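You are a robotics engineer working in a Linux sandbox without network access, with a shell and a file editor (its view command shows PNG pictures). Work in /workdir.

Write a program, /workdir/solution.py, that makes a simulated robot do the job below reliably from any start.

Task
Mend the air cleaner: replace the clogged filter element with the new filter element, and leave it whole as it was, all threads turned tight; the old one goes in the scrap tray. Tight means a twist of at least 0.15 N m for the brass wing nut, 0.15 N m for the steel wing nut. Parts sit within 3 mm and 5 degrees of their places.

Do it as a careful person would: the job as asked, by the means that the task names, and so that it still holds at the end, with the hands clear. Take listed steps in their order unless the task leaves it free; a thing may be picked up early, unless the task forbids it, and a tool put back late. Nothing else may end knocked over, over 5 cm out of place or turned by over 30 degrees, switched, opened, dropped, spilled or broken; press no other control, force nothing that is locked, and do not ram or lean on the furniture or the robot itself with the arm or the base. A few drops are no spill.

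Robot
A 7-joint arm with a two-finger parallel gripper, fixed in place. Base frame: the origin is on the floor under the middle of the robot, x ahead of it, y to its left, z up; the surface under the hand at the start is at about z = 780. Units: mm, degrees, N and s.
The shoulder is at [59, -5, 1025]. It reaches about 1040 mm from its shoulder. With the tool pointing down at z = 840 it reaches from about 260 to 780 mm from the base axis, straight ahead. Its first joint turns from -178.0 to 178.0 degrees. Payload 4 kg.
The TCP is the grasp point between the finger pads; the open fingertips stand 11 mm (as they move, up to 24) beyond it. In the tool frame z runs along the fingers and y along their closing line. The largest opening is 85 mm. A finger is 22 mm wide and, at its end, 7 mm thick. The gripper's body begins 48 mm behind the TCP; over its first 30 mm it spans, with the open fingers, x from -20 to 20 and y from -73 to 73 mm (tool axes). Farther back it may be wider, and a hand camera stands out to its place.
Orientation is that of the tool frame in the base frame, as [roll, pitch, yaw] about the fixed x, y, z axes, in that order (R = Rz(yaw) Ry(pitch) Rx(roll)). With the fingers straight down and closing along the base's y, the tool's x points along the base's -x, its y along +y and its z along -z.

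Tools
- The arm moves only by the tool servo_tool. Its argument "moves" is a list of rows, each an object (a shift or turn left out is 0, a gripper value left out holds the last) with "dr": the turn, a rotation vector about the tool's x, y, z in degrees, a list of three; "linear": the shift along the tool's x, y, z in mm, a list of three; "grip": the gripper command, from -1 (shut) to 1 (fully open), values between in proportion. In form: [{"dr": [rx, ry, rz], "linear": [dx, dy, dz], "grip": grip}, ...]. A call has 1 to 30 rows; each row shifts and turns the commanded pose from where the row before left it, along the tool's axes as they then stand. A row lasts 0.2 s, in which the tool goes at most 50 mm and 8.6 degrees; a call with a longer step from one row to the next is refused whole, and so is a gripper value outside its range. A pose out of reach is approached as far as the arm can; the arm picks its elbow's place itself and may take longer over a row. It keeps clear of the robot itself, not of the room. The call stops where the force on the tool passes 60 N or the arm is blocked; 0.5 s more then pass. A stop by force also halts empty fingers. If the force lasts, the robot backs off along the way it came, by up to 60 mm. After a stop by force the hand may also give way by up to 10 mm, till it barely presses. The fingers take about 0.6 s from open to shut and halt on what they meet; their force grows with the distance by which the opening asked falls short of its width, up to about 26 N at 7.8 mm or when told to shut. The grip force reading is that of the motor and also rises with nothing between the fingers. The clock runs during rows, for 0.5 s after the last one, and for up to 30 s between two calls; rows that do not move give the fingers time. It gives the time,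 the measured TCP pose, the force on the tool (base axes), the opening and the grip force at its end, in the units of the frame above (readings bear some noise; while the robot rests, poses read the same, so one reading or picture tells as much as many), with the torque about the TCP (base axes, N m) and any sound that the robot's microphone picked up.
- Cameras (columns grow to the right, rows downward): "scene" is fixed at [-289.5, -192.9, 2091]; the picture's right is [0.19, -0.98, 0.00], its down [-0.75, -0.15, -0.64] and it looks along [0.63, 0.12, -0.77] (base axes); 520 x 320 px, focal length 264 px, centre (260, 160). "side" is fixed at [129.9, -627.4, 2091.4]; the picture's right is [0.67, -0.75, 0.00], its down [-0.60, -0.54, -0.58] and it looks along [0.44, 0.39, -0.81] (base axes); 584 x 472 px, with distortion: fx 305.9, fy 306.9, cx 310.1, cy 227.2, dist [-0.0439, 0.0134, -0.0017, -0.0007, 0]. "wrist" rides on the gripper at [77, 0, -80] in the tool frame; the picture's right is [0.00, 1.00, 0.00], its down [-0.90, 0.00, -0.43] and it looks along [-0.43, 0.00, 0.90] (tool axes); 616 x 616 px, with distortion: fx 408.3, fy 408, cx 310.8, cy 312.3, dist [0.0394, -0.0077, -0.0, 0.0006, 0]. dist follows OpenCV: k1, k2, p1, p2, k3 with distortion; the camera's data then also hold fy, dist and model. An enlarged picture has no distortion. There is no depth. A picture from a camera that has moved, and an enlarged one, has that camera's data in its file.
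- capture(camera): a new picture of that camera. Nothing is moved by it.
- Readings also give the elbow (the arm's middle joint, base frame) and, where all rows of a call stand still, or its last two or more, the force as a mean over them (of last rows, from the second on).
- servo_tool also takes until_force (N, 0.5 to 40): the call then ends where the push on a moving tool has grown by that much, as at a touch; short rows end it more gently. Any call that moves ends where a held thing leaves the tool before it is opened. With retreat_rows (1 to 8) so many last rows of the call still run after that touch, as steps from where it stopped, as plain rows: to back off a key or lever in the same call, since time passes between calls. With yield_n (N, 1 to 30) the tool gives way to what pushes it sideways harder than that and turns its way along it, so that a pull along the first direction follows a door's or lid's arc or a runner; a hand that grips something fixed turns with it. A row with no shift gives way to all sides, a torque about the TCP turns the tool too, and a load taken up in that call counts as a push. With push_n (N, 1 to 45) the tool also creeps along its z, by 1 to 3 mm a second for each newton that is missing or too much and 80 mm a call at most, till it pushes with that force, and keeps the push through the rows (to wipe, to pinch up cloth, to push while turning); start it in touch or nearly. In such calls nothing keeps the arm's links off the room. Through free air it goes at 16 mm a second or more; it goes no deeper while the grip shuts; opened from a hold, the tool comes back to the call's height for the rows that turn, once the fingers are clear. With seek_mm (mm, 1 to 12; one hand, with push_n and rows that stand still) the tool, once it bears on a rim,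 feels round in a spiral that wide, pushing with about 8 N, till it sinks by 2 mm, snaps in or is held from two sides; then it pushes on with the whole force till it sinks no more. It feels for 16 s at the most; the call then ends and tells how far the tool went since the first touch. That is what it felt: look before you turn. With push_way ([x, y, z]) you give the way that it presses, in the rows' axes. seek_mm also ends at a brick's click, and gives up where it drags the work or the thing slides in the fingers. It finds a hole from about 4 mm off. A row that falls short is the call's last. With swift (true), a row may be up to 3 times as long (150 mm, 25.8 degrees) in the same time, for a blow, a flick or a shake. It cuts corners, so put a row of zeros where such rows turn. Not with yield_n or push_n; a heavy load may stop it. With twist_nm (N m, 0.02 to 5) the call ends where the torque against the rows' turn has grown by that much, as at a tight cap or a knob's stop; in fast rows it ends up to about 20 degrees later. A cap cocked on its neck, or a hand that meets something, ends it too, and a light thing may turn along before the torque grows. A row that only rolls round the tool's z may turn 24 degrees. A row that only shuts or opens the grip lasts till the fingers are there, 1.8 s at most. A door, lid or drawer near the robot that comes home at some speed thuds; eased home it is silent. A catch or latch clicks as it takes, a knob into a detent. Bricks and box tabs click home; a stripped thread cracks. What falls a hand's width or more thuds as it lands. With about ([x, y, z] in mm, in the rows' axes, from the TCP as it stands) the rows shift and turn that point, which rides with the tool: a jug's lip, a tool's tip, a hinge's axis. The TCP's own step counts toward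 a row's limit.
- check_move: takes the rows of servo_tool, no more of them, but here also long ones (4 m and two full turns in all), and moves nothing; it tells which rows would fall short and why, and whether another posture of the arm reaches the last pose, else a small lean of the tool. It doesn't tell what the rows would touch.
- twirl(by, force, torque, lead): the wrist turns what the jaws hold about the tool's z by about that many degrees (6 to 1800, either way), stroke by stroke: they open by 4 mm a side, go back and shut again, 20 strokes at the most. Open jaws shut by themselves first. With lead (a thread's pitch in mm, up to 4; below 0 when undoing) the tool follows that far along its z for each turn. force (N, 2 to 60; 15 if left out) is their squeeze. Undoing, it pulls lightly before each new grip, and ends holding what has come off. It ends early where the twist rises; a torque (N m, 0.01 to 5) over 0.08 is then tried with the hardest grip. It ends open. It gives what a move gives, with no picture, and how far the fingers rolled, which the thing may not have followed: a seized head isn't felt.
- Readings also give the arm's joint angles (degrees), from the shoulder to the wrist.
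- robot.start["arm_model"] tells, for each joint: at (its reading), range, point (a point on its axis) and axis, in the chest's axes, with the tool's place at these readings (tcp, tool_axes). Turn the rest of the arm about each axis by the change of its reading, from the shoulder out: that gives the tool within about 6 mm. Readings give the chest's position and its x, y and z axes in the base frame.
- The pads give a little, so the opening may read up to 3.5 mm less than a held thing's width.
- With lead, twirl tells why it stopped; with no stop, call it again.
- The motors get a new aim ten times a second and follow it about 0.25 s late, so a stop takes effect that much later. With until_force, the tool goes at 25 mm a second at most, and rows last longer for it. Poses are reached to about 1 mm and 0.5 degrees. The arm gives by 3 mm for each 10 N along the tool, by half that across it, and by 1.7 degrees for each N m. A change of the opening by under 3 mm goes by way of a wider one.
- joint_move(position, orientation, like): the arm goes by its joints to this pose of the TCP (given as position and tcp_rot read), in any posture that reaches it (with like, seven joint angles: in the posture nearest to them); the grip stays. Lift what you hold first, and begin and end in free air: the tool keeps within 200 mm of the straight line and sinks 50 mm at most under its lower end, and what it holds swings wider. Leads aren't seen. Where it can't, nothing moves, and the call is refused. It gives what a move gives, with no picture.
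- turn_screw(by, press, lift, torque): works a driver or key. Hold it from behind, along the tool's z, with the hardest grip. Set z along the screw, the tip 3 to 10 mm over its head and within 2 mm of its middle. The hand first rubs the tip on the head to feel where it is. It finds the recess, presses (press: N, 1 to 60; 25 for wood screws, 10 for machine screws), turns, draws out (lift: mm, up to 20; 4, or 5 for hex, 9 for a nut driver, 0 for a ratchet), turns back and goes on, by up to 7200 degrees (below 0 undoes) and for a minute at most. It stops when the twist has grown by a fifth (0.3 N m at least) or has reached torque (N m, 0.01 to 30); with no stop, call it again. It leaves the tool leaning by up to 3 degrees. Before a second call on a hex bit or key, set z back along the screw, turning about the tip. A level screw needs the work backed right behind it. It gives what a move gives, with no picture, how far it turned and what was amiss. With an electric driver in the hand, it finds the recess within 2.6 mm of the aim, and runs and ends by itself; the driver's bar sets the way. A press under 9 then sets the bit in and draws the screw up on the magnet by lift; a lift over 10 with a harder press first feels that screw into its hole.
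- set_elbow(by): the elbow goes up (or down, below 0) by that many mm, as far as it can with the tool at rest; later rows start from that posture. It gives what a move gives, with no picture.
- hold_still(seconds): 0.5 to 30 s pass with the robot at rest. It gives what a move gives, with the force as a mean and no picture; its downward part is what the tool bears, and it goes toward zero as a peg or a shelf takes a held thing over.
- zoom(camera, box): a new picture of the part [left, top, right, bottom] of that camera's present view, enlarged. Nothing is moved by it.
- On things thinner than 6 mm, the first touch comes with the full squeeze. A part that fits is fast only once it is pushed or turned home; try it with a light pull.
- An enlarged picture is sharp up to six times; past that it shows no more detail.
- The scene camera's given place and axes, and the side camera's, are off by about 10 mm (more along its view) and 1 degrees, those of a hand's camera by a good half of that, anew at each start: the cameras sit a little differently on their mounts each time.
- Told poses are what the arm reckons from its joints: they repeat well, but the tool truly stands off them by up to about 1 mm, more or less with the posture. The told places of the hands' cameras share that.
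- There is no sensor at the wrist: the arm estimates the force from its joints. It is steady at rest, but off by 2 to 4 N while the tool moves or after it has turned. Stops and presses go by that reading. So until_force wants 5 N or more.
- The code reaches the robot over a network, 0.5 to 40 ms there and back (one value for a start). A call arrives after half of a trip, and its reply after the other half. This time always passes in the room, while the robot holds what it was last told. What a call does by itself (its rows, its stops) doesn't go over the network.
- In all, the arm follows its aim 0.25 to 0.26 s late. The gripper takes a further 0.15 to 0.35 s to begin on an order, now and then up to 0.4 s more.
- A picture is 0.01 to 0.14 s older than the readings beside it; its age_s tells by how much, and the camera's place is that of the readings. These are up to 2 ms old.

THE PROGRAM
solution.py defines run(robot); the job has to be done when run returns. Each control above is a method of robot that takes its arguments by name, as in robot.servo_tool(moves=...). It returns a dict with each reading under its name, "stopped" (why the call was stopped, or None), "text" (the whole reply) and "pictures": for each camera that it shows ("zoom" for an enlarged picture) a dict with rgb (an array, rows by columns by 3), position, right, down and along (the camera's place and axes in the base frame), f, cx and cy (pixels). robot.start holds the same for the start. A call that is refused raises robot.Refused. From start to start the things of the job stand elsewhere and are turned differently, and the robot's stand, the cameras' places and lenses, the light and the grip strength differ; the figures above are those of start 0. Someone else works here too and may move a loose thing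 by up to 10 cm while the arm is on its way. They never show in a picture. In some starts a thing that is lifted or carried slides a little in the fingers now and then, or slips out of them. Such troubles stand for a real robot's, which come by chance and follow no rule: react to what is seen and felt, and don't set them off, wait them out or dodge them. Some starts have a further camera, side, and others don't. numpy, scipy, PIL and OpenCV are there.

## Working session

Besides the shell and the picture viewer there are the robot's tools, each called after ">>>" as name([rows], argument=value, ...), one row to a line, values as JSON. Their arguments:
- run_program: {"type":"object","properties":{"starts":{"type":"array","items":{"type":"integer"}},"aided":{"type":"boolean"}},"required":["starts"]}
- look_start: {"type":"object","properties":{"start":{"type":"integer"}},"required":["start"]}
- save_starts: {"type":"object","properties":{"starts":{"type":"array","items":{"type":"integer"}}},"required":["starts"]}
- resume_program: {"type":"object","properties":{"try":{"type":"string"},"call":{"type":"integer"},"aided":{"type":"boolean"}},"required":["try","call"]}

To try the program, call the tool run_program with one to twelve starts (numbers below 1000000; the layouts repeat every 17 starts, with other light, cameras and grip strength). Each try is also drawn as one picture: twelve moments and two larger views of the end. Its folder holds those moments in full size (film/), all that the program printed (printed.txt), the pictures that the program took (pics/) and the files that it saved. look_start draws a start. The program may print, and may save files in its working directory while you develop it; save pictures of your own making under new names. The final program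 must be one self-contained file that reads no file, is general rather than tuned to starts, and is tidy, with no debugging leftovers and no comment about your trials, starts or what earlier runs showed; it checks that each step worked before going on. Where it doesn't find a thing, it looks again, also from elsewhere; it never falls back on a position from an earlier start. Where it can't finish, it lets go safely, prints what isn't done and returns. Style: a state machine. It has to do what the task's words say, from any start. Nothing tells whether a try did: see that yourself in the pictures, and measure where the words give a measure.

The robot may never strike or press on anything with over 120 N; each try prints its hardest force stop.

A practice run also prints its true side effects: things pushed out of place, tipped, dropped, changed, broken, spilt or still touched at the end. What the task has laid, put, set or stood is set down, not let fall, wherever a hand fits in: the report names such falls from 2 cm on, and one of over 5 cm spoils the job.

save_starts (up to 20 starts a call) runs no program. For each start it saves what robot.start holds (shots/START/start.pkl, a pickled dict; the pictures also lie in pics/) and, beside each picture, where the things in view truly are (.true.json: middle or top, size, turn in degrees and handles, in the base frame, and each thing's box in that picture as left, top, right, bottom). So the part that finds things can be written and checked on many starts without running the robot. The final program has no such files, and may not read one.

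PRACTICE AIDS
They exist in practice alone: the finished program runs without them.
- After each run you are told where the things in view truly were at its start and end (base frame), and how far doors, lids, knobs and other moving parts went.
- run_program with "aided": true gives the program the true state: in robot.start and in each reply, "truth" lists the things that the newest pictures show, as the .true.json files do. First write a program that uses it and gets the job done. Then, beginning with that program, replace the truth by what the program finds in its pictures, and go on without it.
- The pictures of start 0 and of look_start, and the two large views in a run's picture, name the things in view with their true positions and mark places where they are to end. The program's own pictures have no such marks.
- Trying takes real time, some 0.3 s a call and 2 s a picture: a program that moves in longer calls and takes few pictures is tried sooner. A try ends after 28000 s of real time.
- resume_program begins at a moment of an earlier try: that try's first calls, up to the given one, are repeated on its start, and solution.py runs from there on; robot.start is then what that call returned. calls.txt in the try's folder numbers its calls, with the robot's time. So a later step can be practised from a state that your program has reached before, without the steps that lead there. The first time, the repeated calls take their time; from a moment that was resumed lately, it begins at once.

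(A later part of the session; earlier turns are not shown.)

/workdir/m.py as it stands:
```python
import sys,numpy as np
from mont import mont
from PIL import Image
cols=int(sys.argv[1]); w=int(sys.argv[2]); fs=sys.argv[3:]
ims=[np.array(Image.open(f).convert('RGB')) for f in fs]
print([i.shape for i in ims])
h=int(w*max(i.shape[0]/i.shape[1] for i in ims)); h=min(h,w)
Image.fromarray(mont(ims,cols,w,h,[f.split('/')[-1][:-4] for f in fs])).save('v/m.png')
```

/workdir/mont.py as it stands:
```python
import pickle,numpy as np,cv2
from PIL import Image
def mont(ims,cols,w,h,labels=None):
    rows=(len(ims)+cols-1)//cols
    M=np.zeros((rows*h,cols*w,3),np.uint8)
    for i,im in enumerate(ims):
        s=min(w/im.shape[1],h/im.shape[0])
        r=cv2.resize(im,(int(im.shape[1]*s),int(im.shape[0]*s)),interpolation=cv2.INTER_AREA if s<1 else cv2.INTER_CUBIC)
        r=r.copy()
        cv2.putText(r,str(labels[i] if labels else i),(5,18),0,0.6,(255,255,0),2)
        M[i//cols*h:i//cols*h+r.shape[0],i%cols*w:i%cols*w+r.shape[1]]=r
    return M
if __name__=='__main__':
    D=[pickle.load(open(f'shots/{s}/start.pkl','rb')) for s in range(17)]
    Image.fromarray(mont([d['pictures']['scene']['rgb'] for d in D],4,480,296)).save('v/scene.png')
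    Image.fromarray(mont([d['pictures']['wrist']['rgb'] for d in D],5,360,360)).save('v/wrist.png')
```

```bash
cd /workdir; cat src/4_job.py
```

```text
# ---------------------------------------------------------------- the job

class Place(Enum):
    STUD = auto()
    BENCH = auto()
    TRAY = auto()
    HAND = auto()
    UNKNOWN = auto()


class State(Enum):
    FIND_CLEANER = auto()
    CALIBRATE = auto()
    MAP_BENCH = auto()
    NEXT_STEP = auto()
    TAKE_OFF = auto()
    SET_DOWN = auto()
    FETCH = auto()
    FIT = auto()
    START_THREAD = auto()
    SCREW_DOWN = auto()
    TAKE_STOCK = auto()
    INSPECT = auto()
    DONE = auto()


STEPS = ((STEEL_NUT, Place.BENCH), (COVER, Place.BENCH), (BRASS_NUT, Place.BENCH), (PLATE, Place.BENCH),
         (SLEEVE, Place.BENCH), (OLD_ELEMENT, Place.TRAY), (NEW_ELEMENT, Place.STUD), (SLEEVE, Place.STUD),
         (PLATE, Place.STUD), (BRASS_NUT, Place.STUD), (COVER, Place.STUD), (STEEL_NUT, Place.STUD))
LEANS = (0, 8, 16, 24, 32, 40)
SURVEY_LEAN = 25        # the hand's camera looks straight down at this lean
PAD_MIDDLE = 14         # the pads bear on a part about this far beyond the TCP
STROKE_GAP = 50         # the fingers pass round a nut's wings at this opening
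ENOUGH_TWIST = 0.25     # well over the 0.15 N m that is asked for


def pad_pose(part, foot, heading, lean=0.0):
    """The hand's pose when it grips a part that stands at foot."""
    pads = foot + (part.hold - PAD_MIDDLE + 11 * np.sin(np.radians(lean))) * UP
    return Pose(pads - PAD_MIDDLE * attitude(heading, lean)[:, 2], heading, lean)


def open_gap(part):
    return min(part.width + 18, 85)


class Job:
    def __init__(self, robot):
        self.robot = robot
        self.arm = Arm(robot)
        self.steps = list(STEPS)
        self.bench_z = BENCH_GUESS
        self.bench = None
        self.stud = None            # where the stud's axis meets the bench
        self.tray = None
        self.place = {part: Place.STUD for part, _ in STEPS}
        self.place[NEW_ELEMENT] = Place.UNKNOWN
        self.foot = {}              # last seen places of the parts that are off the stud
        self.held = None            # top face of the held part, in the tool frame
        self.first_look = None      # that face as the loose fit saw it when it was gripped
        self.undone = {STEEL_NUT: 0.0, BRASS_NUT: 0.0}  # degrees by which a nut is off its seat
        self.tight = set()
        self.setbacks = Counter()

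    @property
    def part(self):
        return self.steps[0][0]

    @property
    def goal(self):
        return self.steps[0][1]

    def run(self):
        state = State.FIND_CLEANER
        try:
            while state is not State.DONE:
                try:
                    state = getattr(self, state.name.lower())()
                except (Setback, self.robot.Refused) as setback:
                    state = self.after_setback(state, setback)
        except Stuck as reason:
            self.give_up(reason)

    def after_setback(self, state, setback):
        print(f"{state.name}: {setback}")
        self.setbacks[self.part] += 1
        if self.setbacks[self.part] > 4:
            raise Stuck(setback)
        return State.TAKE_STOCK if self.bench else State.FIND_CLEANER

    def give_up(self, reason):
        print(f"Stopped: {reason}.")
        for part, goal in self.steps:
            print(f"Not done: the {part.name} to the {goal.name.lower()}.")

    # ---- getting about

    def travel_height(self):
        """The hand's height at which it passes over the cleaner with what it holds."""
        hanging = max(self.arm.position[2] - self.held_face().foot[2], 24) if self.held else 24
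        return self.bench_z + CARRY_HEIGHT + hanging

    def travel(self, goal, gap=None):
        """Rises clear of the things on the bench and goes across to above the goal."""
        arm, z = self.arm, self.travel_height()
        if arm.position[2] < z - 3:
            arm.go(arm.within_reach(arm.aim.at(z)), step=25)
        arm.go(arm.within_reach(goal.at(max(z, goal.position[2]))), gap=gap)

    def overhead_pose(self, point, lean=0.0):
        """A low pose that puts the hand's camera straight above a point."""
        heading = self.arm.bearing(point)
        return Pose(point - attitude(heading, lean) @ self.arm.camera_place, heading, lean).at(self.bench_z)

    def survey_pose(self, point):
        """A high pose from which the hand's camera looks straight down at a point."""
        arm = self.arm
        pose = self.overhead_pose(point, SURVEY_LEAN).at(self.bench_z + 320)
        pose.position += max(300 - (pose.position - arm.shoulder) @ unit(pose.heading), 0) * unit(pose.heading)
        return arm.within_reach(pose)

    def surveys(self, point):
        """Wide views of a point and then of its surroundings."""
        out, side = unit(self.arm.bearing(point)), unit(self.arm.bearing(point) + 90)
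        for forward, sideways in ((0, 0), (0, 220), (0, -220), (-150, -110), (-150, 110), (130, 110), (130, -110)):
            self.travel(self.survey_pose(point + forward * out + sideways * side))
            yield self.arm.look()

    def known_things(self, without=None):
        """Rows of x, y, radius and height for the things of the job."""
        things = [(*self.stud[:2], HOUSING_RADIUS, DISH.face), (*self.stud[:2], DISH.rings[0], 172),
                  (*self.tray[:2], 0.68 * TRAY_SIDE, TRAY_HEIGHT)]
        things += [(*foot[:2], part.radius, part.height) for part, foot in self.foot.items()
                   if part is not without and self.place[part] in (Place.BENCH, Place.TRAY)]
        return np.array(things)

    def seat(self, part):
        return self.stud + part.seat * UP

    def stud_foot(self, part):
        """Where a part's foot is on the stud: on its seat, or as far up as a nut is undone."""
        return self.seat(part) + np.clip(self.undone.get(part, 0) / 360 * part.pitch, 0, part.thread) * UP

    def stud_leans(self, part):
        """The leans at which the arm can lift a part off the stud; a nut must turn upright."""
        clear, heading = self.stud + (STUD.face + 6) * UP, self.arm.bearing(self.stud)
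        leans = [lean for lean in (LEANS[:1] if part.pitch else LEANS)
                 if self.arm.excess(pad_pose(part, clear, heading, lean)) < 0]
        if not leans:
            raise Stuck("the air cleaner is out of reach")
        return leans

    def best_grip(self, part, foot, leans, wings=None):
        """The merit, the room and the pose of the best way to bring the hand to a part at foot."""
        arm, known, bearing = self.arm, self.known_things(part), self.arm.bearing(foot)
        best = (-np.inf, -np.inf, None)
        for heading in bearing + np.arange(-150, 151, 15) if wings is None else (wings, wings + 180):
            for lean in leans:
                pose, turn = pad_pose(part, foot, heading, lean), abs(wrap(heading - bearing))
                stretch = max(arm.excess(pose.raised(CARRY_HEIGHT)), 0)
                cost = 0.06 * turn + 0.3 * lean + 0.3 * stretch
                if turn < 160 and 25 - cost > best[0] and arm.excess(pose.raised(50)) < 0:
                    room = self.bench.hand_room(pose, open_gap(part), known)
                    if min(room, 25) - cost > best[0]:
                        best = (min(room, 25) - cost, room, pose)
        return best

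    def parking_place(self, part, lean):
        """A bare place near the cleaner with room for the hand, and the heading to use there."""
        places = self.bench.bare_places(part.radius + 12)
        out = np.linalg.norm(places[:, :2] - self.arm.shoulder[:2], axis=1)
        keep = (out > 300) & (out < 640)
        shunned = [(thing[:2], thing[2] + 25) for thing in self.known_things(part)]
        if self.place[NEW_ELEMENT] is Place.BENCH and part is not NEW_ELEMENT:
            shunned.append((self.foot[NEW_ELEMENT][:2], 95))
        if part.height > TRAY_HEIGHT:
            shunned.append((self.tray[:2], 105))
        for middle, radius in shunned:
            keep &= np.linalg.norm(places[:, :2] - middle, axis=1) > radius + part.radius
        places = places[keep]
        cost = 0.06 * np.linalg.norm(places[:, :2] - self.stud[:2], axis=1) + 0.04 * np.maximum(out[keep] - 560, 0)
        best = (-np.inf, None, None)
        for index in np.argsort(cost):
            if 25 - cost[index] < best[0]:
                break
            merit, room, pose = self.best_grip(part, places[index], [lean])
            if room > 5 and merit - cost[index] > best[0]:
                best = (merit - cost[index], places[index], pose.heading)
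        if best[1] is None:
            raise Stuck(f"there is no room on the bench for the {part.name}")
        return at_height(best[1], self.bench_z), best[2]

    # ---- looking

    def sight(self, part, foot, half, rises=(0,)):
        view = self.arm.look(foot + part.face * UP, half + part.radius + 6)
        return find_part(view, part, foot, half, rises)

    def search(self, part, near):
        """Looks for an upright part on the bench, first round near and then further afield."""
        near = at_height(near, self.bench_z)
        for view in self.surveys(near):
            seen = find_part(view, part, at_height(view.origin, self.bench_z), 380)
            seen = seen and self.sight(part, seen.foot, 25)
            if seen:
                return seen
        return None

    def locate_tray(self, lean):
        self.travel(self.overhead_pose(self.tray, lean))
        tray = find_tray(self.arm.look(), self.tray, 40)
        for view in self.surveys(self.tray) if tray is None else ():
            tray = find_tray(view, at_height(view.origin, self.bench_z), 300)
            if tray is not None:
                break
        if tray is None:
            raise Stuck("the scrap tray was not found")
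        self.tray = tray

    def locate_stud(self, lean):
        """Measures where the stud stands, with the camera straight above it."""
        arm = self.arm
        base = COVER if self.place[COVER] is Place.STUD else DISH
        for _ in range(3):
            self.travel(self.overhead_pose(self.stud, lean))
            view = arm.look(self.seat(base) + base.face * UP, base.rings[0] + 14)
            seen = find_part(view, base, self.seat(base), 12)
            if seen:
                tip = find_part(view, STUD, at_height(seen.centre, self.bench_z), 2.5)
                self.stud = at_height((tip or seen).centre, self.bench_z)
                return
            seen = find_part(arm.look(), base, self.seat(base), 130)
            if seen:
                self.stud = at_height(seen.centre, self.bench_z)
        raise Setback("the stud was not found")

    # ---- holding

    def in_hand(self, seen):
        axes = self.arm.axes
        return Sighting(seen.part, (seen.centre - self.arm.position) @ axes, seen.normal @ axes, seen.support)

    def held_face(self):
        """The top face of the held part as it stands now, in the base frame."""
        axes = self.arm.axes
        return Sighting(self.held.part, self.arm.position + axes @ self.held.centre, axes @ self.held.normal, 1.0)

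    def gripping(self, part):
        return -4.5 < self.arm.gap - part.width < 3

    def shut_on(self, part):
        self.arm.set_gap(0)
        if not self.gripping(part):
            gap = self.arm.gap
            self.arm.set_gap(open_gap(part))
            raise Setback(f"the fingers shut to {gap:.0f} mm on the {part.name}")

    def note_grip(self, part, foot):
        """Notes how a gripped part, which still stands at foot, sits in the fingers."""
        view = self.arm.look(foot + part.face * UP, part.radius + 12)
        seen = find_part(view, part, foot, 4)
        if seen is None:
            raise Setback(f"the {part.name} is not seen between the fingers")
        if not self.arm.middle.any():
            self.arm.centre_on(seen.centre)
        self.held = self.in_hand(seen)
        self.first_look = self.in_hand(fit_face(view, part, seen.centre, loose=True))

    def check_held(self):
        """Makes sure that the part is still in the hand, and follows it if it has slid."""
        arm, part = self.arm, self.held.part
        if not self.gripping(part):
            raise Setback(f"the {part.name} has left the hand")
        view = arm.look(self.held_face().centre, part.radius + 12)
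        expected = self.held_face()
        seen = fit_face(view, part, expected.centre, expected.normal)
        if seen.support > 0.8 * self.held.support and np.linalg.norm(seen.centre - expected.centre) < 0.4:
            return
        tries = [(*spot_face(view, part, expected.centre - drop * UP, 12, normal), normal)
                 for drop in (-3, 0, 3, 6, 10)
                 for normal in (turned(tilt * arm.axes[:, 1]) @ expected.normal for tilt in (-24, -12, 0, 12, 24))]
        centre, _, normal = max(tries, key=lambda found: found[1])
        seen = self.in_hand(fit_face(view, part, centre, normal, loose=True))
        if seen.support < 0.35:
            raise Setback(f"the {part.name} is not seen in the hand")
        normal = self.held.normal + (seen.normal - self.first_look.normal) * [1, 0, 1]
        self.held = Sighting(part, self.held.centre + seen.centre - self.first_look.centre,
                             normal / np.linalg.norm(normal), self.held.support)
        self.first_look = seen

    def upright_lean(self):
        """The lean of the hand at which the held part stands upright; a nut is turned without one."""
        lean = float(np.degrees(np.arctan2(self.held.normal[0], -self.held.normal[2])))
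        return 0.0 if self.held.part.pitch and abs(lean) < 3 else lean

    def holding_pose(self, foot, heading):
        """The pose of the hand that stands the held part at foot."""
        lean = self.upright_lean()
        return Pose(foot + self.held.part.face * UP - attitude(heading, lean) @ self.held.centre, heading, lean)

    def let_go(self, place):
        """Opens the fingers and draws them up from the part."""
        part, self.held = self.part, None
        self.place[part] = place
        self.arm.set_gap(open_gap(part))
        self.arm.go(self.arm.aim.raised(45), step=15)

    def close_in(self, part, foot, heading, lean):
        """Hovers over a part, looks at it closely and lowers the open fingers round it."""
        arm = self.arm
        hover = pad_pose(part, foot, heading, lean).raised(42)
        self.travel(hover, gap=min(part.width + 24, 85))
        if arm.position[2] > hover.position[2] + 3:
            arm.go(hover, step=5, until_force=12)
        seen = self.sight(part, foot, 10)
        if seen is None:
            raise Setback(f"the {part.name} is not where it was")
        if part.pitch:
            heading += wrap(seen.wings - heading, 180)
        pose = pad_pose(part, seen.foot, heading, lean)
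        arm.go(pose.raised(27), gap=open_gap(part))
        arm.go(pose, step=5, until_force=10)
        arm.settle(pose)
        return seen

    def grip_on_stud(self, part):
        heading = self.arm.bearing(self.stud)
        if part.pitch:
            self.travel(self.overhead_pose(self.stud))
            seen = self.sight(part, self.stud_foot(part), 10)
            if seen is None:
                raise Setback(f"the {part.name} is not seen on the stud")
            self.stud = at_height(seen.centre, self.bench_z)
            heading += wrap(seen.wings - heading + 45, 180) - 45
        seen = self.close_in(part, self.stud_foot(part), heading, self.stud_leans(part)[0])
        self.shut_on(part)
        return seen

    def lift(self, height):
        """Draws the held part straight up, gently at first, until its foot is that high over the bench."""
        arm, part = self.arm, self.held.part
        self.place[part] = Place.HAND
        self.tight.discard(part)
        rise = self.bench_z + height - self.held_face().foot[2]
        goal = arm.aim.raised(rise)
        arm.go(arm.aim.raised(min(rise, 20)), step=5, until_force=18)
        if rise > 20:
            arm.go(goal, step=12)
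        if not self.gripping(part):
            raise Setback(f"the {part.name} has left the hand")

    # ---- the nuts

    def nut_pose(self, part, heading):
        return pad_pose(part, self.stud_foot(part), heading)

    def turn_nut(self, part, angle, press=0.0, **options):
        """Turns the gripped nut anticlockwise by angle, following its thread; tells whether it got there."""
        arm = self.arm
        start, undone = arm.aim.heading, self.undone[part]
        self.undone[part] += angle
        whole = arm.move(self.nut_pose(part, start + angle).raised(-press), **options)
        self.undone[part] = undone + arm.aim.heading - start
        return whole

    def regrip(self, part, turn):
        """Opens, turns the hand round the nut and grips it again."""
        pose = self.nut_pose(part, self.arm.aim.heading + turn)
        self.arm.go(pose, gap=STROKE_GAP)
        self.shut_on(part)

    def comes_free(self):
        """Pulls lightly at the gripped nut and tells whether it follows."""
        arm = self.arm
        before = arm.position[2]
        arm.move(arm.aim.at(before + 4), step=2)
        return arm.position[2] - before > 2.3

    def unscrew(self, part):
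        """Turns a gripped nut anticlockwise by half turns until it comes off its thread."""
        arm = self.arm
        usual = 360 * part.thread / part.pitch
        while self.undone[part] < 3 * usual:
            if not self.turn_nut(part, (arm.bearing(self.stud) + 90 - arm.aim.heading) % 360):
                raise Setback(f"turning the {part.name} was stopped: {arm.stopped}")
            if self.undone[part] > 0.75 * usual and self.comes_free():
                self.undone[part] = min(self.undone[part], usual)
                return
            self.regrip(part, -180)
        raise Stuck(f"the {part.name} does not come off")

    def is_tight(self):
        """Lets go of the nut and tells whether it had been bearing enough twist."""
        held = self.arm.twist()
        self.arm.set_gap(STROKE_GAP)
        return held - self.arm.twist() > ENOUGH_TWIST

    # ---- states

    def find_cleaner(self):
        """Finds the red cover in the first pictures, or else by looking round, and then its nut."""
        arm = self.arm
        z = self.bench_z + COVER.seat + 0.6 * COVER.height
        pictures = self.robot.start["pictures"]
        leads = [place for name in ("wrist", "side", "scene") if name in pictures
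                 for place in find_red(View(pictures[name]), z) if 250 < apart(place, arm.shoulder) < 850]
        leads += [arm.shoulder + 550 * unit(bearing) for bearing in (0, -35, -70, -105, 35, 70, 105)]
        if arm.position[2] < self.bench_z + 300:
            arm.go(arm.within_reach(arm.aim.at(self.bench_z + 300)), gap=85)
        for lead in leads:
            arm.swing_to(self.survey_pose(lead))
            view = arm.look()
            for place in find_red(view, z)[:2]:
                if apart(place, arm.shoulder) > 850:
                    continue
                if apart(place, view.origin) > 60:
                    arm.go(self.survey_pose(place))
                    view = arm.look()
                colour, _ = bare_bench(View(view.picture))
                arm.white = colour / colour.mean()
                seen = self.sight(STEEL_NUT, at_height(place, self.bench_z + STEEL_NUT.seat), 40, range(-24, 25, 8))
                if seen:
                    self.stud = at_height(seen.centre, self.bench_z)
                    return State.CALIBRATE
        raise Stuck("the air cleaner was not found")

    def calibrate(self):
        """Finds how the hand's camera really sits, from views of the steel nut and a touch on the cover."""
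        arm, nut = self.arm, STEEL_NUT
        bearing = arm.bearing(self.stud)
        centre = self.seat(nut) + nut.face * UP
        observations = []

        def observe(turn, back, aside, height):
            heading = bearing + turn
            position = centre + height * UP - back * unit(heading) + aside * unit(heading + 90)
            arm.go(arm.within_reach(Pose(position, heading)))
            view = arm.look(centre, 38)
            seen = find_part(view, nut, centre - nut.face * UP, 22, range(-18, 19, 6))
            if seen:
                edges = ring_edges(view, seen.centre, UP, nut.rings[0], 1.2)
                observations.append((view.picture, view.project(edges)))
            return seen

        views = ((0, 77, 0, 130), (0, 77, 60, 70), (0, 77, -60, 70), (80, 10, 0, 70), (-80, 10, 0, 70))
        sightings = [observe(*view) for view in views]
        if len(observations) < 4 or sightings[0] is None:
            raise Setback("the steel nut was seen too seldom")
        arm.mount, centre, _ = fit_mount(observations, centre, keep_depth=True)
        above = Pose(centre + 45 * UP, bearing + wrap(sightings[0].wings - bearing + 45, 180) - 45)
        arm.go(above, gap=26)
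        if not arm.feel_down(centre[2] - 10, force=7, step=2):
            raise Setback("the cover was not felt")
        self.bench_z = arm.position[2] - TIP_LENGTH - nut.seat
        centre = at_height(centre, self.bench_z + nut.seat + nut.face)
        arm.go(above.at(centre[2] + 42), gap=60)
        arm.mount, centre, _ = fit_mount(observations, centre, keep_depth=False)
        for view in ((-90, 0, 0, 42), (0, 0, 0, 42), (90, 0, 0, 42), (0, 77, 0, 42)):
            observe(*view)
        arm.mount, centre, misfit = fit_mount(observations, centre, keep_depth=False)
        if misfit > 0.4:
            raise Setback("the views of the steel nut disagree")
        self.stud = at_height(centre, self.bench_z)
        return State.MAP_BENCH

    def map_bench(self):
        """Finds the tray, the new element and the bare parts of the bench."""
        bench = BenchMap(self.stud)
        self.arm.set_gap(85)
        for count, view in enumerate(self.surveys(self.stud), 1):
            bench.add(view)
            below = at_height(view.origin, self.bench_z)
            if self.tray is None:
                self.tray = find_tray(view, below, 300)
            if NEW_ELEMENT not in self.foot:
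                seen = find_part(view, NEW_ELEMENT, below, 380)
                if seen:
                    self.foot[NEW_ELEMENT], self.place[NEW_ELEMENT] = seen.foot, Place.BENCH
            if count >= 3 and self.tray is not None and NEW_ELEMENT in self.foot:
                bench.finish(self.known_things())
                self.bench = bench
                return State.NEXT_STEP
        raise Stuck("the scrap tray was not found" if self.tray is None else "the new element was not found")

    def next_step(self):
        """Drops the steps that are done and picks the state for the next one."""
        while self.steps and self.place[self.part] is self.goal and (
                self.goal is not Place.STUD or not self.part.pitch or self.part in self.tight):
            self.steps.pop(0)
        if not self.steps:
            return State.INSPECT
        if self.place[self.part] is Place.HAND:
            return State.FIT if self.goal is Place.STUD else State.SET_DOWN
        if self.place[self.part] is Place.STUD:
            return State.SCREW_DOWN if self.goal is Place.STUD else State.TAKE_OFF
        return State.FETCH

    def take_off(self):
        """Grips the topmost part on the stud, unscrews it if it is a nut, and lifts it off."""
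        part = self.part
        self.note_grip(part, self.grip_on_stud(part).foot)
        if part.pitch:
            self.unscrew(part)
        self.lift(STUD.face + 6)
        return State.NEXT_STEP

    def set_down(self):
        """Sets the held part down in the tray or on a bare place of the bench."""
        arm, part = self.arm, self.part
        if self.goal is Place.TRAY:
            self.locate_tray(self.upright_lean())
            foot = self.tray + TRAY_FLOOR * UP
            pose = self.best_grip(part, foot, [self.upright_lean()])[2]
            if pose is None:
                raise Stuck("the scrap tray is out of reach")
            heading = pose.heading
        else:
            foot, heading = self.parking_place(part, self.upright_lean())
        self.travel(self.holding_pose(foot, heading))
        arm.go(self.holding_pose(foot + 70 * UP, heading), step=20)
        self.check_held()
        arm.go(self.holding_pose(foot + 12 * UP, heading), step=5, until_force=10)
        if not arm.feel_down(arm.position[2] - 22, force=6, step=2):
            raise Setback(f"the {part.name} met nothing to stand on")
        self.foot[part] = foot
        self.let_go(self.goal)
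        seen = self.sight(part, foot, 12)
        if seen is None:
            raise Setback(f"the {part.name} does not stand where it was set")
        self.foot[part] = seen.foot
        return State.NEXT_STEP

    def fetch(self):
        """Finds a part on the bench and picks it up."""
        part = self.part
        self.travel(self.overhead_pose(self.foot[part]))
        seen = self.sight(part, self.foot[part], 30) or self.search(part, self.foot[part])
        if seen is None:
            raise Stuck(f"the {part.name} was not found")
        self.foot[part], self.place[part] = seen.foot, Place.BENCH
        _, room, pose = self.best_grip(part, seen.foot, self.stud_leans(part), seen.wings if part.pitch else None)
        if room < -10:
            raise Stuck(f"the hand cannot get at the {part.name}")
        seen = self.close_in(part, seen.foot, pose.heading, pose.lean)
        self.shut_on(part)
        self.note_grip(part, seen.foot)
        self.lift(40)
        return State.NEXT_STEP

    def fit(self):
        """Lowers the held part over the stud on to its seat, or a nut on to its thread."""
        arm, part = self.arm, self.part
        self.locate_stud(self.upright_lean())
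        heading = arm.bearing(self.stud) + (90 if part.pitch else 0)
        self.travel(self.holding_pose(self.stud, heading))
        self.check_held()
        pose = self.holding_pose(self.stud + (STUD.face + 4) * UP, heading)
        arm.go(pose, step=5, until_force=10)
        arm.settle(pose)
        rest = self.stud_foot(part)
        for _ in range(5):
            before = arm.position[2]
            met = arm.feel_down(self.holding_pose(rest - 8 * UP, heading).position[2], force=9)
            high = self.held_face().foot[2] - rest[2]
            if not met or high < 1.5 or arm.position[2] > before - 0.5:
                break
        if not met or high > 3:
            raise Setback(f"the {part.name} stops {high:.1f} mm over its seat")
        if part.pitch:
            return State.START_THREAD
        self.let_go(Place.STUD)
        if self.sight(part, self.seat(part), 3) is None:
            raise Setback(f"the {part.name} is not seen on its seat")
        return State.NEXT_STEP

    def start_thread(self):
        """Presses the nut on to its thread and turns it until it has caught."""
        part = self.part
        self.place[part] = Place.STUD
        for _ in range(6):
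            self.arm.move(self.arm.aim.raised(-3))
            self.turn_nut(part, -180, press=3)
            if not self.comes_free():
                self.regrip(part, 180)
                return State.SCREW_DOWN
            self.undone[part] += 180
            self.arm.move(self.nut_pose(part, self.arm.aim.heading))
            self.regrip(part, 180)
        raise Setback(f"the {part.name} does not catch its thread")

    def screw_down(self):
        """Runs the gripped nut down its thread by half turns, and near its seat in small steps."""
        arm, part = self.arm, self.part
        if not self.gripping(part):
            self.grip_on_stud(part)
        free_gap = max(arm.gap, part.width - 0.3)
        while self.undone[part] > -360 * part.thread / part.pitch:
            left = (arm.aim.heading - arm.bearing(self.stud) + 90) % 360
            if wrap(left) < 3 and wrap(left) > -30:
                self.regrip(part, 180)
                continue
            whole = self.turn_nut(part, -left if self.undone[part] > 540 else -min(left, 22.5), twist_nm=0.5)
            if not whole or arm.gap > free_gap + 0.7:
                if self.is_tight():
                    self.undone[part] = 0.0
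                    self.tight.add(part)
                    self.let_go(Place.STUD)
                    return State.NEXT_STEP
                self.shut_on(part)
        raise Stuck(f"the {part.name} does not get tight")

    def take_stock(self):
        self.arm.look()
        self.robot.capture(camera="scene")
        raise Stuck("setback")

    def inspect(self):
        self.travel(self.survey_pose(self.stud))
        print("Done.")
        return State.DONE


def run(robot):
    Job(robot).run()
```

```bash
cd /workdir; ls runs/017_start9 runs/017_start9/pics | head -30; grep -n "==" runs/017_start9/log.txt; tail -25 runs/017_start9/log.txt | cut -c1-260
```

```text
runs/017_start9:
calls.txt
film
film.png
log.txt
pics
printed.txt
solution.py

runs/017_start9/pics:
000_scene.json
000_scene.png
000_side.json
000_side.png
000_wrist.json
000_wrist.png
003_wrist.json
003_wrist.png
004_zoom.json
004_zoom.png
006_zoom.json
006_zoom.png
008_zoom.json
008_zoom.png
011_zoom.json
011_zoom.png
013_zoom.json
013_zoom.png
016_zoom.json
016_zoom.png
1:== FIND_CLEANER 01:10:17 steel wing nut bench 780 stud None
11:== CALIBRATE 01:10:25 steel wing nut bench 780 stud [ 495.18 -290.37  780.  ]
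45:== MAP_BENCH 01:10:55 steel wing nut bench 779.8 stud [ 495.6  -283.05  779.8 ]
55:== TAKE_OFF 01:11:04 steel wing nut bench 779.8 stud [ 495.6  -283.05  779.8 ]
122:== SET_DOWN 01:14:17 steel wing nut bench 779.8 stud [ 495.59 -283.2   779.8 ]
140:== TAKE_OFF 01:14:33 red cover bench 779.8 stud [ 495.59 -283.2   779.8 ]
158:== SET_DOWN 01:14:52 red cover bench 779.8 stud [ 495.59 -283.2   779.8 ]
177:== TAKE_OFF 01:15:16 brass wing nut bench 779.8 stud [ 495.59 -283.2   779.8 ]
276:== SET_DOWN 01:19:04 brass wing nut bench 779.8 stud [ 495.65 -283.06  779.8 ]
295:== TAKE_OFF 01:19:22 retaining plate bench 779.8 stud [ 495.65 -283.06  779.8 ]
313:== SET_DOWN 01:19:38 retaining plate bench 779.8 stud [ 495.65 -283.06  779.8 ]
331:== TAKE_OFF 01:19:58 foam sleeve bench 779.8 stud [ 495.65 -283.06  779.8 ]
348:== SET_DOWN 01:20:16 foam sleeve bench 779.8 stud [ 495.65 -283.06  779.8 ]
366:== TAKE_OFF 01:20:32 clogged filter element bench 779.8 stud [ 495.65 -283.06  779.8 ]
382:== SET_DOWN 01:20:44 clogged filter element bench 779.8 stud [ 495.65 -283.06  779.8 ]
394:== TAKE_STOCK 01:20:51 clogged filter element bench 779.8 stud [ 495.65 -283.06  779.8 ]
#221 servo t464 n6 lin[-0.0, -0.0, 27.1] dr[0.0, 0.0, 0.0] {'until_force': 10} p[495.2, -283.2, 898.2] r[179.9, 0.0, -33.2] F[-0.5, 0.2, 0.7] Mz0.24 gap64.5 J3,7 -6,-4  
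#222 servo t465 n1 lin[0, 0, 0] dr[0, 0, 0] g[0]  p[495.1, -283.1, 899.0] r[179.9, 0.0, -33.2] F[0.0, -1.1, 0.8] Mz0.27 gap44.9 J3,7 -6,-4  
#223 zoom pic38 [202, 270, 461, 530]
    find_part clogged filter element foot[ 495.6  -283.51  837.8 ] tilt0.0 sup0.60 w0
    note_grip [-0.86 -0.03  6.59] sup0.60 lean-0.1 loose[-0.9  -0.02  6.51][ 0.01  0.   -1.  ] mid[0.   0.04 0.  ]
#224 servo t467 n4 lin[0.0, 0.0, -20.0] dr[0.0, 0.0, 0.0] {'until_force': 18} p[495.3, -282.9, 919.6] r[179.9, 0.0, -33.2] F[-0.7, 1.0, -0.7] Mz-0.05 gap44.9 J3,7 -6,-3  
      TRUE clogged filter element [495.0, -283.0] 858.0 -135.0 0
#225 servo t469 n8 lin[0.1, -0.0, -90.9] dr[0.0, 0.0, 0.0]  p[495.2, -283.2, 1010.5] r[179.9, 0.0, -33.2] F[0.6, -0.7, -2.5] Mz-0.26 gap44.9 J3,7 -6,-3  
      TRUE clogged filter element [495.0, -283.0] 949.0 -135.0 0
== SET_DOWN 01:20:44 clogged filter element bench 779.8 stud [ 495.65 -283.06  779.8 ]
#226 servo t470 n1 lin[0.0, 0.0, -11.6] dr[0.0, 0.0, 0.0]  p[495.3, -283.1, 1021.4] r[179.9, 0.0, -33.2] F[1.5, -0.4, -0.8] Mz-0.07 gap44.9 J3,7 -6,-2  
      TRUE clogged filter element [495.0, -283.0] 960.0 -135.0 0
#227 servo t471 n3 lin[-77.1, 1.0, 0.1] dr[0.0, -0.1, 0.1]  p[430.3, -241.6, 1021.5] r[179.9, 0.0, -33.2] F[0.3, 1.5, -2.0] Mz-0.05 gap44.9 J3,7 -6,-2  
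      TRUE clogged filter element [430.0, -242.0] 960.0 -135.0 0
#228 capture pic39 
    find_tray [ 480.31 -287.31  779.8 ]
#229 servo t472 n4 lin[63.7, 22.6, -0.1] dr[-0.1, 0.0, -28.8]  p[481.0, -287.7, 1021.1] r[-179.7, 0.5, -4.1] F[-1.8, 1.8, -0.4] Mz-0.06 gap44.9 J3,7 -11,26  
      TRUE clogged filter element [481.0, -287.0] 960.0 -106.0 0
#230 servo t474 n6 lin[0.3, -0.1, 106.0] dr[0.0, 0.0, 0.0]  p[486.2, -286.1, 931.2] r[179.4, -1.0, -3.9] F[1.0, 5.3, 25.1] Mz-0.16 gap44.4 J3,7 -12,24  
      TRUE clogged filter element [493.0, -287.0] 884.0 -108.0 20
!! Setback the hand did not get to its goal
== TAKE_STOCK 01:20:51 clogged filter element bench 779.8 stud [ 495.65 -283.06  779.8 ]
#231 capture pic40 
#232 capture pic41 
!! Stuck setback
```

```bash
cd /workdir; grep -n "==" runs/017_start2/log.txt; tail -32 runs/017_start2/log.txt | cut -c1-260; nproc; free -g
```

```text
1:== FIND_CLEANER 01:10:17 steel wing nut bench 780 stud None
11:== CALIBRATE 01:10:26 steel wing nut bench 780 stud [ 567.88 -279.82  780.  ]
45:== MAP_BENCH 01:10:56 steel wing nut bench 779.9 stud [ 566.17 -283.35  779.9 ]
55:== TAKE_OFF 01:11:04 steel wing nut bench 779.9 stud [ 566.17 -283.35  779.9 ]
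157:== SET_DOWN 01:15:28 steel wing nut bench 779.9 stud [ 566.22 -283.09  779.9 ]
175:== TAKE_OFF 01:15:46 red cover bench 779.9 stud [ 566.22 -283.09  779.9 ]
192:== SET_DOWN 01:16:02 red cover bench 779.9 stud [ 566.22 -283.09  779.9 ]
210:== TAKE_OFF 01:16:22 brass wing nut bench 779.9 stud [ 566.22 -283.09  779.9 ]
289:== SET_DOWN 01:19:09 brass wing nut bench 779.9 stud [ 566.4  -283.15  779.9 ]
      TRUE brass wing nut [566.0, -283.0] 908.0 -133.0 0
#153 servo t351 n16 lin[-2.6, -0.3, 0.0] dr[0.0, 0.0, 180.0] g[50]  p[564.9, -282.9, 932.2] r[-179.8, 0.1, -119.4] F[0.7, 2.0, 1.0] Mz-0.08 gap50.5 J3,7 31,-76  
#154 servo t352 n1 lin[0, 0, 0] dr[0, 0, 0] g[0]  p[565.2, -283.0, 932.1] r[-179.7, 0.1, -119.5] F[1.6, 0.4, 1.5] Mz-0.06 gap17.5 J3,7 31,-76  
#155 servo t356 n15 lin[2.6, -0.3, -0.7] dr[0.0, 0.0, -180.0]  p[565.8, -282.4, 932.7] r[-179.9, -0.1, 61.2] F[-4.4, 5.9, 3.4] Mz0.02 gap17.5 J3,7 -12,85  
      TRUE brass wing nut [566.0, -283.0] 908.0 47.0 0
#156 servo t361 n16 lin[-2.6, -0.3, 0.0] dr[0.0, 0.0, 180.0] g[50]  p[564.9, -283.1, 932.4] r[-179.8, -0.1, -119.4] F[0.1, 1.6, 0.5] Mz0.08 gap50.5 J3,7 32,-75  
      TRUE brass wing nut [566.0, -283.0] 908.0 48.0 0
#157 servo t362 n1 lin[0, 0, 0] dr[0, 0, 0] g[0]  p[565.3, -283.2, 932.1] r[-179.8, -0.1, -119.4] F[0.2, 0.6, 0.8] Mz0.12 gap17.5 J3,7 32,-75  
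#158 servo t366 n15 lin[2.6, -0.3, -0.7] dr[0.0, 0.0, -180.0]  p[565.9, -282.2, 932.6] r[179.9, -0.3, 61.0] F[-2.4, 6.6, 1.5] Mz-0.21 gap17.5 J3,7 -12,85  
      TRUE brass wing nut [566.0, -283.0] 909.0 -132.0 0
#159 servo t370 n16 lin[-2.6, -0.3, 0.0] dr[0.0, 0.0, 180.0] g[50]  p[564.4, -283.0, 931.7] r[-179.7, 0.1, -119.2] F[-1.4, 2.6, 0.5] Mz-0.03 gap50.5 J3,7 31,-75  
#160 servo t371 n1 lin[0, 0, 0] dr[0, 0, 0] g[0]  p[564.9, -283.7, 932.2] r[-179.7, 0.1, -119.4] F[-0.8, 2.3, 0.8] Mz-0.05 gap17.5 J3,7 31,-75  
      TRUE foam sleeve [565.0, -282.0] 838.0 -135.0 0
#161 servo t375 n15 lin[3.0, -0.8, -2.2] dr[0.0, 0.0, -180.0]  p[566.4, -281.7, 932.9] r[-179.8, -0.3, 61.1] F[-3.4, 7.7, 2.6] Mz-0.32 gap17.5 J3,7 -10,86  
      TRUE brass wing nut [566.0, -283.0] 910.0 48.0 0
#162 servo t376 n2 lin[0.0, 0.0, -2.6] dr[0.0, 0.0, 0.0]  p[566.3, -281.8, 932.9] r[-179.7, -0.4, 61.1] F[-2.9, 7.5, 0.4] Mz-0.29 gap17.5 J3,7 -10,86  
      TRUE foam sleeve [565.0, -283.0] 838.0 -135.0 0
#163 servo t380 n16 lin[-2.6, -0.3, 2.6] dr[0.0, 0.0, 180.0] g[50]  p[565.5, -283.8, 933.3] r[-179.7, 0.2, -119.3] F[0.3, 1.2, 0.1] Mz-0.18 gap50.5 J3,7 33,-74  
      TRUE foam sleeve [565.0, -282.0] 838.0 -135.0 0
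#164 servo t382 n1 lin[0, 0, 0] dr[0, 0, 0] g[0]  p[565.0, -283.6, 933.6] r[-179.8, -0.1, -119.3] F[-0.1, 1.8, 0.0] Mz-0.07 gap17.5 J3,7 33,-74  
      TRUE foam sleeve [565.0, -283.0] 838.0 -135.0 0
      TRUE white retaining plate [565.0, -283.0] 893.0 -135.0 0
#165 servo t385 n15 lin[2.5, -0.4, -0.8] dr[0.0, 0.0, -180.0]  p[566.1, -282.2, 934.6] r[-179.7, -0.5, 61.1] F[-4.1, 6.2, 2.2] Mz-0.21 gap17.5 J3,7 -8,87  
      TRUE brass wing nut [566.0, -283.0] 911.0 -132.0 0
#166 servo t386 n2 lin[0.0, 0.0, -3.6] dr[0.0, 0.0, 0.0]  p[566.4, -282.7, 937.2] r[-179.7, -0.5, 61.1] F[-4.1, 6.4, -0.1] Mz-0.24 gap17.5 J3,7 -8,87  
      TRUE brass wing nut [566.0, -284.0] 913.0 -132.0 0
#167 servo t387 n4 lin[0.0, 0.0, -20.0] dr[0.0, 0.0, 0.0] {'until_force': 18} p[566.6, -283.3, 959.3] r[179.9, -0.1, 61.0] F[-0.3, 2.4, -0.2] Mz0.24 gap17.5 J3,7 -8,87  
      TRUE brass wing nut [566.0, -285.0] 935.0 -132.0 0
#168 servo t388 n2 lin[0.0, 0.1, -17.2] dr[0.0, 0.0, 0.0]  p[566.4, -285.0, 976.0] r[179.8, 0.0, 60.8] F[0.6, -0.6, -0.2] Mz0.17 gap17.5 J3,7 -8,87  
      TRUE brass wing nut [566.0, -286.0] 952.0 -132.0 0
== SET_DOWN 01:19:09 brass wing nut bench 779.9 stud [ 566.4  -283.15  779.9 ]
!! Stuck there is no room on the bench for the brass wing nut
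2
               total        used        free      shared  buff/cache   available
Mem:               3           0           3           0           0           3
Swap:              0           0           0
```

```bash
cd /workdir; for s in 9 2 8 13; do echo == $s; sed -n '45,56p' runs/017_start$s/log.txt | cut -c1-200; done; ls runs/017_start9/pics | grep wrist.png; ls runs/017_start2/pics | grep wrist.png
```

```text
== 9
== MAP_BENCH 01:10:55 steel wing nut bench 779.8 stud [ 495.6  -283.05  779.8 ]
#25 servo t40 n1 lin[0, 0, 0] dr[0, 0, 0] g[85]  p[431.1, -240.4, 984.4] r[-179.8, -0.1, -33.9] F[0.2, 1.6, -4.0] Mz-0.11 gap85.1 J3,7 -12,-5  
#26 servo t42 n4 lin[60.2, 0.9, -106.7] dr[0.1, 25.0, -0.7]  p[466.0, -264.4, 1100.3] r[179.9, -24.8, -33.0] F[-1.4, -0.2, -3.8] Mz0.04 gap85.1 J3,7 -12,-2  
#27 capture pic12 
    find_tray [ 494.31 -283.31  779.8 ]
    find_part new filter element foot[ 396.1  -180.03  779.8 ] tilt0.0 sup0.99 w0
#28 servo t45 n6 lin[33.5, -201.8, 15.7] dr[9.7, 0.0, -20.8]  p[581.5, -91.9, 1099.7] r[-179.9, -25.1, -10.1] F[0.2, -1.9, -4.5] Mz-0.07 gap85.1 J3,7 -24,-7  
#29 capture pic13 
#30 servo t49 n12 lin[-12.3, 402.0, -5.8] dr[-19.4, 0.0, 41.6]  p[356.8, -438.2, 1100.7] r[-179.9, -25.3, -56.0] F[0.3, -0.6, -4.9] Mz-0.14 gap85.1 J3,7 -1,0  
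#31 capture pic14 
== TAKE_OFF 01:11:04 steel wing nut bench 779.8 stud [ 495.6  -283.05  779.8 ]
#32 servo t51 n7 lin[-113.4, -189.7, 87.2] dr[4.9, -25.0, -22.2]  p[431.5, -242.4, 983.6] r[-180.0, -0.1, -33.3] F[-0.6, -1.3, -2.6] Mz-0.15 gap85.1 J3,7 -11,-4  
== 2
== MAP_BENCH 01:10:56 steel wing nut bench 779.9 stud [ 566.17 -283.35  779.9 ]
#25 servo t43 n1 lin[0, 0, 0] dr[0, 0, 0] g[85]  p[498.4, -246.1, 983.7] r[-179.9, -0.3, -29.0] F[-3.6, 1.0, 1.3] Mz-0.17 gap85.2 J3,7 -5,-2  
#26 servo t44 n4 lin[59.9, 0.4, -106.8] dr[-0.1, 25.0, 0.4]  p[535.4, -267.0, 1099.6] r[-179.8, -24.7, -29.2] F[-6.6, 0.5, 2.2] Mz-0.16 gap85.2 J3,7 -5,-1  
#27 capture pic12 
    find_tray [ 567.49 -283.87  779.9 ]
    find_part new filter element foot[ 665.89 -179.35  779.9 ] tilt0.0 sup1.00 w0
#28 servo t47 n6 lin[30.4, -203.8, 14.1] dr[8.8, 0.0, -18.8]  p[639.2, -87.1, 1099.9] r[179.8, -25.1, -8.4] F[-6.3, -1.0, 2.0] Mz-0.2 gap85.2 J3,7 -14,-5  
#29 capture pic13 
#30 servo t50 n12 lin[-11.6, 406.0, -5.4] dr[-17.6, 0.0, 37.6]  p[436.3, -448.5, 1099.8] r[-180.0, -24.8, -49.9] F[-4.9, -0.1, 2.8] Mz-0.15 gap85.2 J3,7 4,2  
#31 capture pic14 
== TAKE_OFF 01:11:04 steel wing nut bench 779.9 stud [ 566.17 -283.35  779.9 ]
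#32 servo t52 n7 lin[-109.2, -193.0, 88.4] dr[4.5, -25.0, -20.1]  p[499.3, -246.7, 984.1] r[179.9, -0.2, -29.4] F[-4.3, 1.4, 0.3] Mz-0.19 gap85.2 J3,7 -5,-2  
== 8
== MAP_BENCH 01:10:53 steel wing nut bench 779.9 stud [ 529.72 -459.26  779.9 ]
#25 servo t41 n1 lin[0, 0, 0] dr[0, 0, 0] g[85]  p[474.9, -405.0, 983.9] r[-179.8, -0.1, -44.5] F[-1.8, -0.8, -3.3] Mz-0.3 gap85.2 J3,7 7,3  
#26 servo t42 n4 lin[58.7, -0.3, -107.1] dr[0.0, 25.0, -0.1]  p[504.4, -433.3, 1099.4] r[-180.0, -24.7, -44.4] F[-1.2, 3.0, -2.7] Mz-0.39 gap85.2 J3,7 7,3  
#27 capture pic12 
    find_tray [ 393.23 -585.56  779.9 ]
    find_part new filter element foot[ 613.46 -297.36  779.9 ] tilt0.0 sup0.97 w0
#28 servo t45 n6 lin[26.8, -205.4, 12.4] dr[7.8, 0.0, -16.8]  p[651.2, -285.7, 1099.3] r[179.8, -24.7, -25.7] F[-1.2, 1.8, -2.2] Mz-0.39 gap85.2 J3,7 2,1  
#29 capture pic13 
#30 servo t48 n12 lin[-9.7, 409.7, -4.6] dr[-15.6, 0.0, 33.6]  p[359.6, -584.5, 1099.8] r[-179.8, -24.8, -63.0] F[-1.9, 2.8, -1.4] Mz-0.38 gap85.2 J3,7 14,6  
#31 capture pic14 
== TAKE_OFF 01:11:00 steel wing nut bench 779.9 stud [ 529.72 -459.26  779.9 ]
#32 servo t50 n7 lin[-105.4, -196.2, 89.6] dr[4.0, -25.0, -17.9]  p[474.2, -404.1, 984.3] r[180.0, 0.0, -44.3] F[-1.6, 0.5, -1.6] Mz-0.31 gap85.2 J3,7 7,3  
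== 13
== MAP_BENCH 01:10:56 steel wing nut bench 780.1 stud [ 600.27 -316.75  780.1 ]
#25 servo t41 n1 lin[0, 0, 0] dr[0, 0, 0] g[85]  p[533.4, -277.4, 983.4] r[-179.9, 0.0, -30.3] F[0.1, 0.8, -0.4] Mz-0.16 gap85.1 J3,7 -2,-1  
#26 servo t42 n4 lin[59.1, -0.8, -107.0] dr[-0.0, 25.0, 0.0]  p[569.3, -297.2, 1100.1] r[-179.7, -24.9, -30.4] F[1.3, 0.9, -0.4] Mz-0.24 gap85.1 J3,7 -2,-0  
#27 capture pic12 
    find_tray [ 603.81 -320.2   780.1 ]
    find_part new filter element foot[ 736.22 -268.45  780.1 ] tilt0.0 sup1.00 w0
#28 servo t46 n6 lin[28.0, -204.7, 13.1] dr[8.2, 0.0, -17.5]  p[676.3, -119.3, 1099.7] r[179.6, -24.9, -10.8] F[0.9, -0.7, 0.7] Mz-0.12 gap85.1 J3,7 -8,-3  
#29 capture pic13 
#30 servo t49 n12 lin[-9.9, 408.2, -4.7] dr[-16.4, 0.0, 35.1]  p[466.9, -478.3, 1100.0] r[-179.8, -24.8, -49.8] F[0.9, 1.6, 0.9] Mz-0.26 gap85.1 J3,7 4,2  
#31 capture pic14 
== TAKE_OFF 01:11:04 steel wing nut bench 780.1 stud [ 600.27 -316.75  780.1 ]
#32 servo t51 n7 lin[-107.2, -194.9, 89.0] dr[4.2, -25.0, -18.8]  p[533.3, -276.3, 984.5] r[179.8, 0.1, -30.5] F[1.4, -0.8, 0.4] Mz-0.28 gap85.1 J3,7 -1,-1  
000_wrist.png
003_wrist.png
033_wrist.png
035_wrist.png
038_wrist.png
267_wrist.png
270_wrist.png
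000_wrist.png
003_wrist.png
033_wrist.png
036_wrist.png
038_wrist.png
```

```bash
cd /workdir; python m.py 3 500 runs/017_start9/pics/033_wrist.png runs/017_start9/pics/035_wrist.png runs/017_start9/pics/038_wrist.png runs/017_start2/pics/033_wrist.png runs/017_start2/pics/036_wrist.png runs/017_start2/pics/038_wrist.png; ls runs/017_start8/pics runs/017_start13/pics | grep wrist.png
```

```text
[(616, 616, 3), (616, 616, 3), (616, 616, 3), (616, 616, 3), (616, 616, 3), (616, 616, 3)]
000_wrist.png
003_wrist.png
033_wrist.png
036_wrist.png
038_wrist.png
000_wrist.png
003_wrist.png
033_wrist.png
036_wrist.png
038_wrist.png
```

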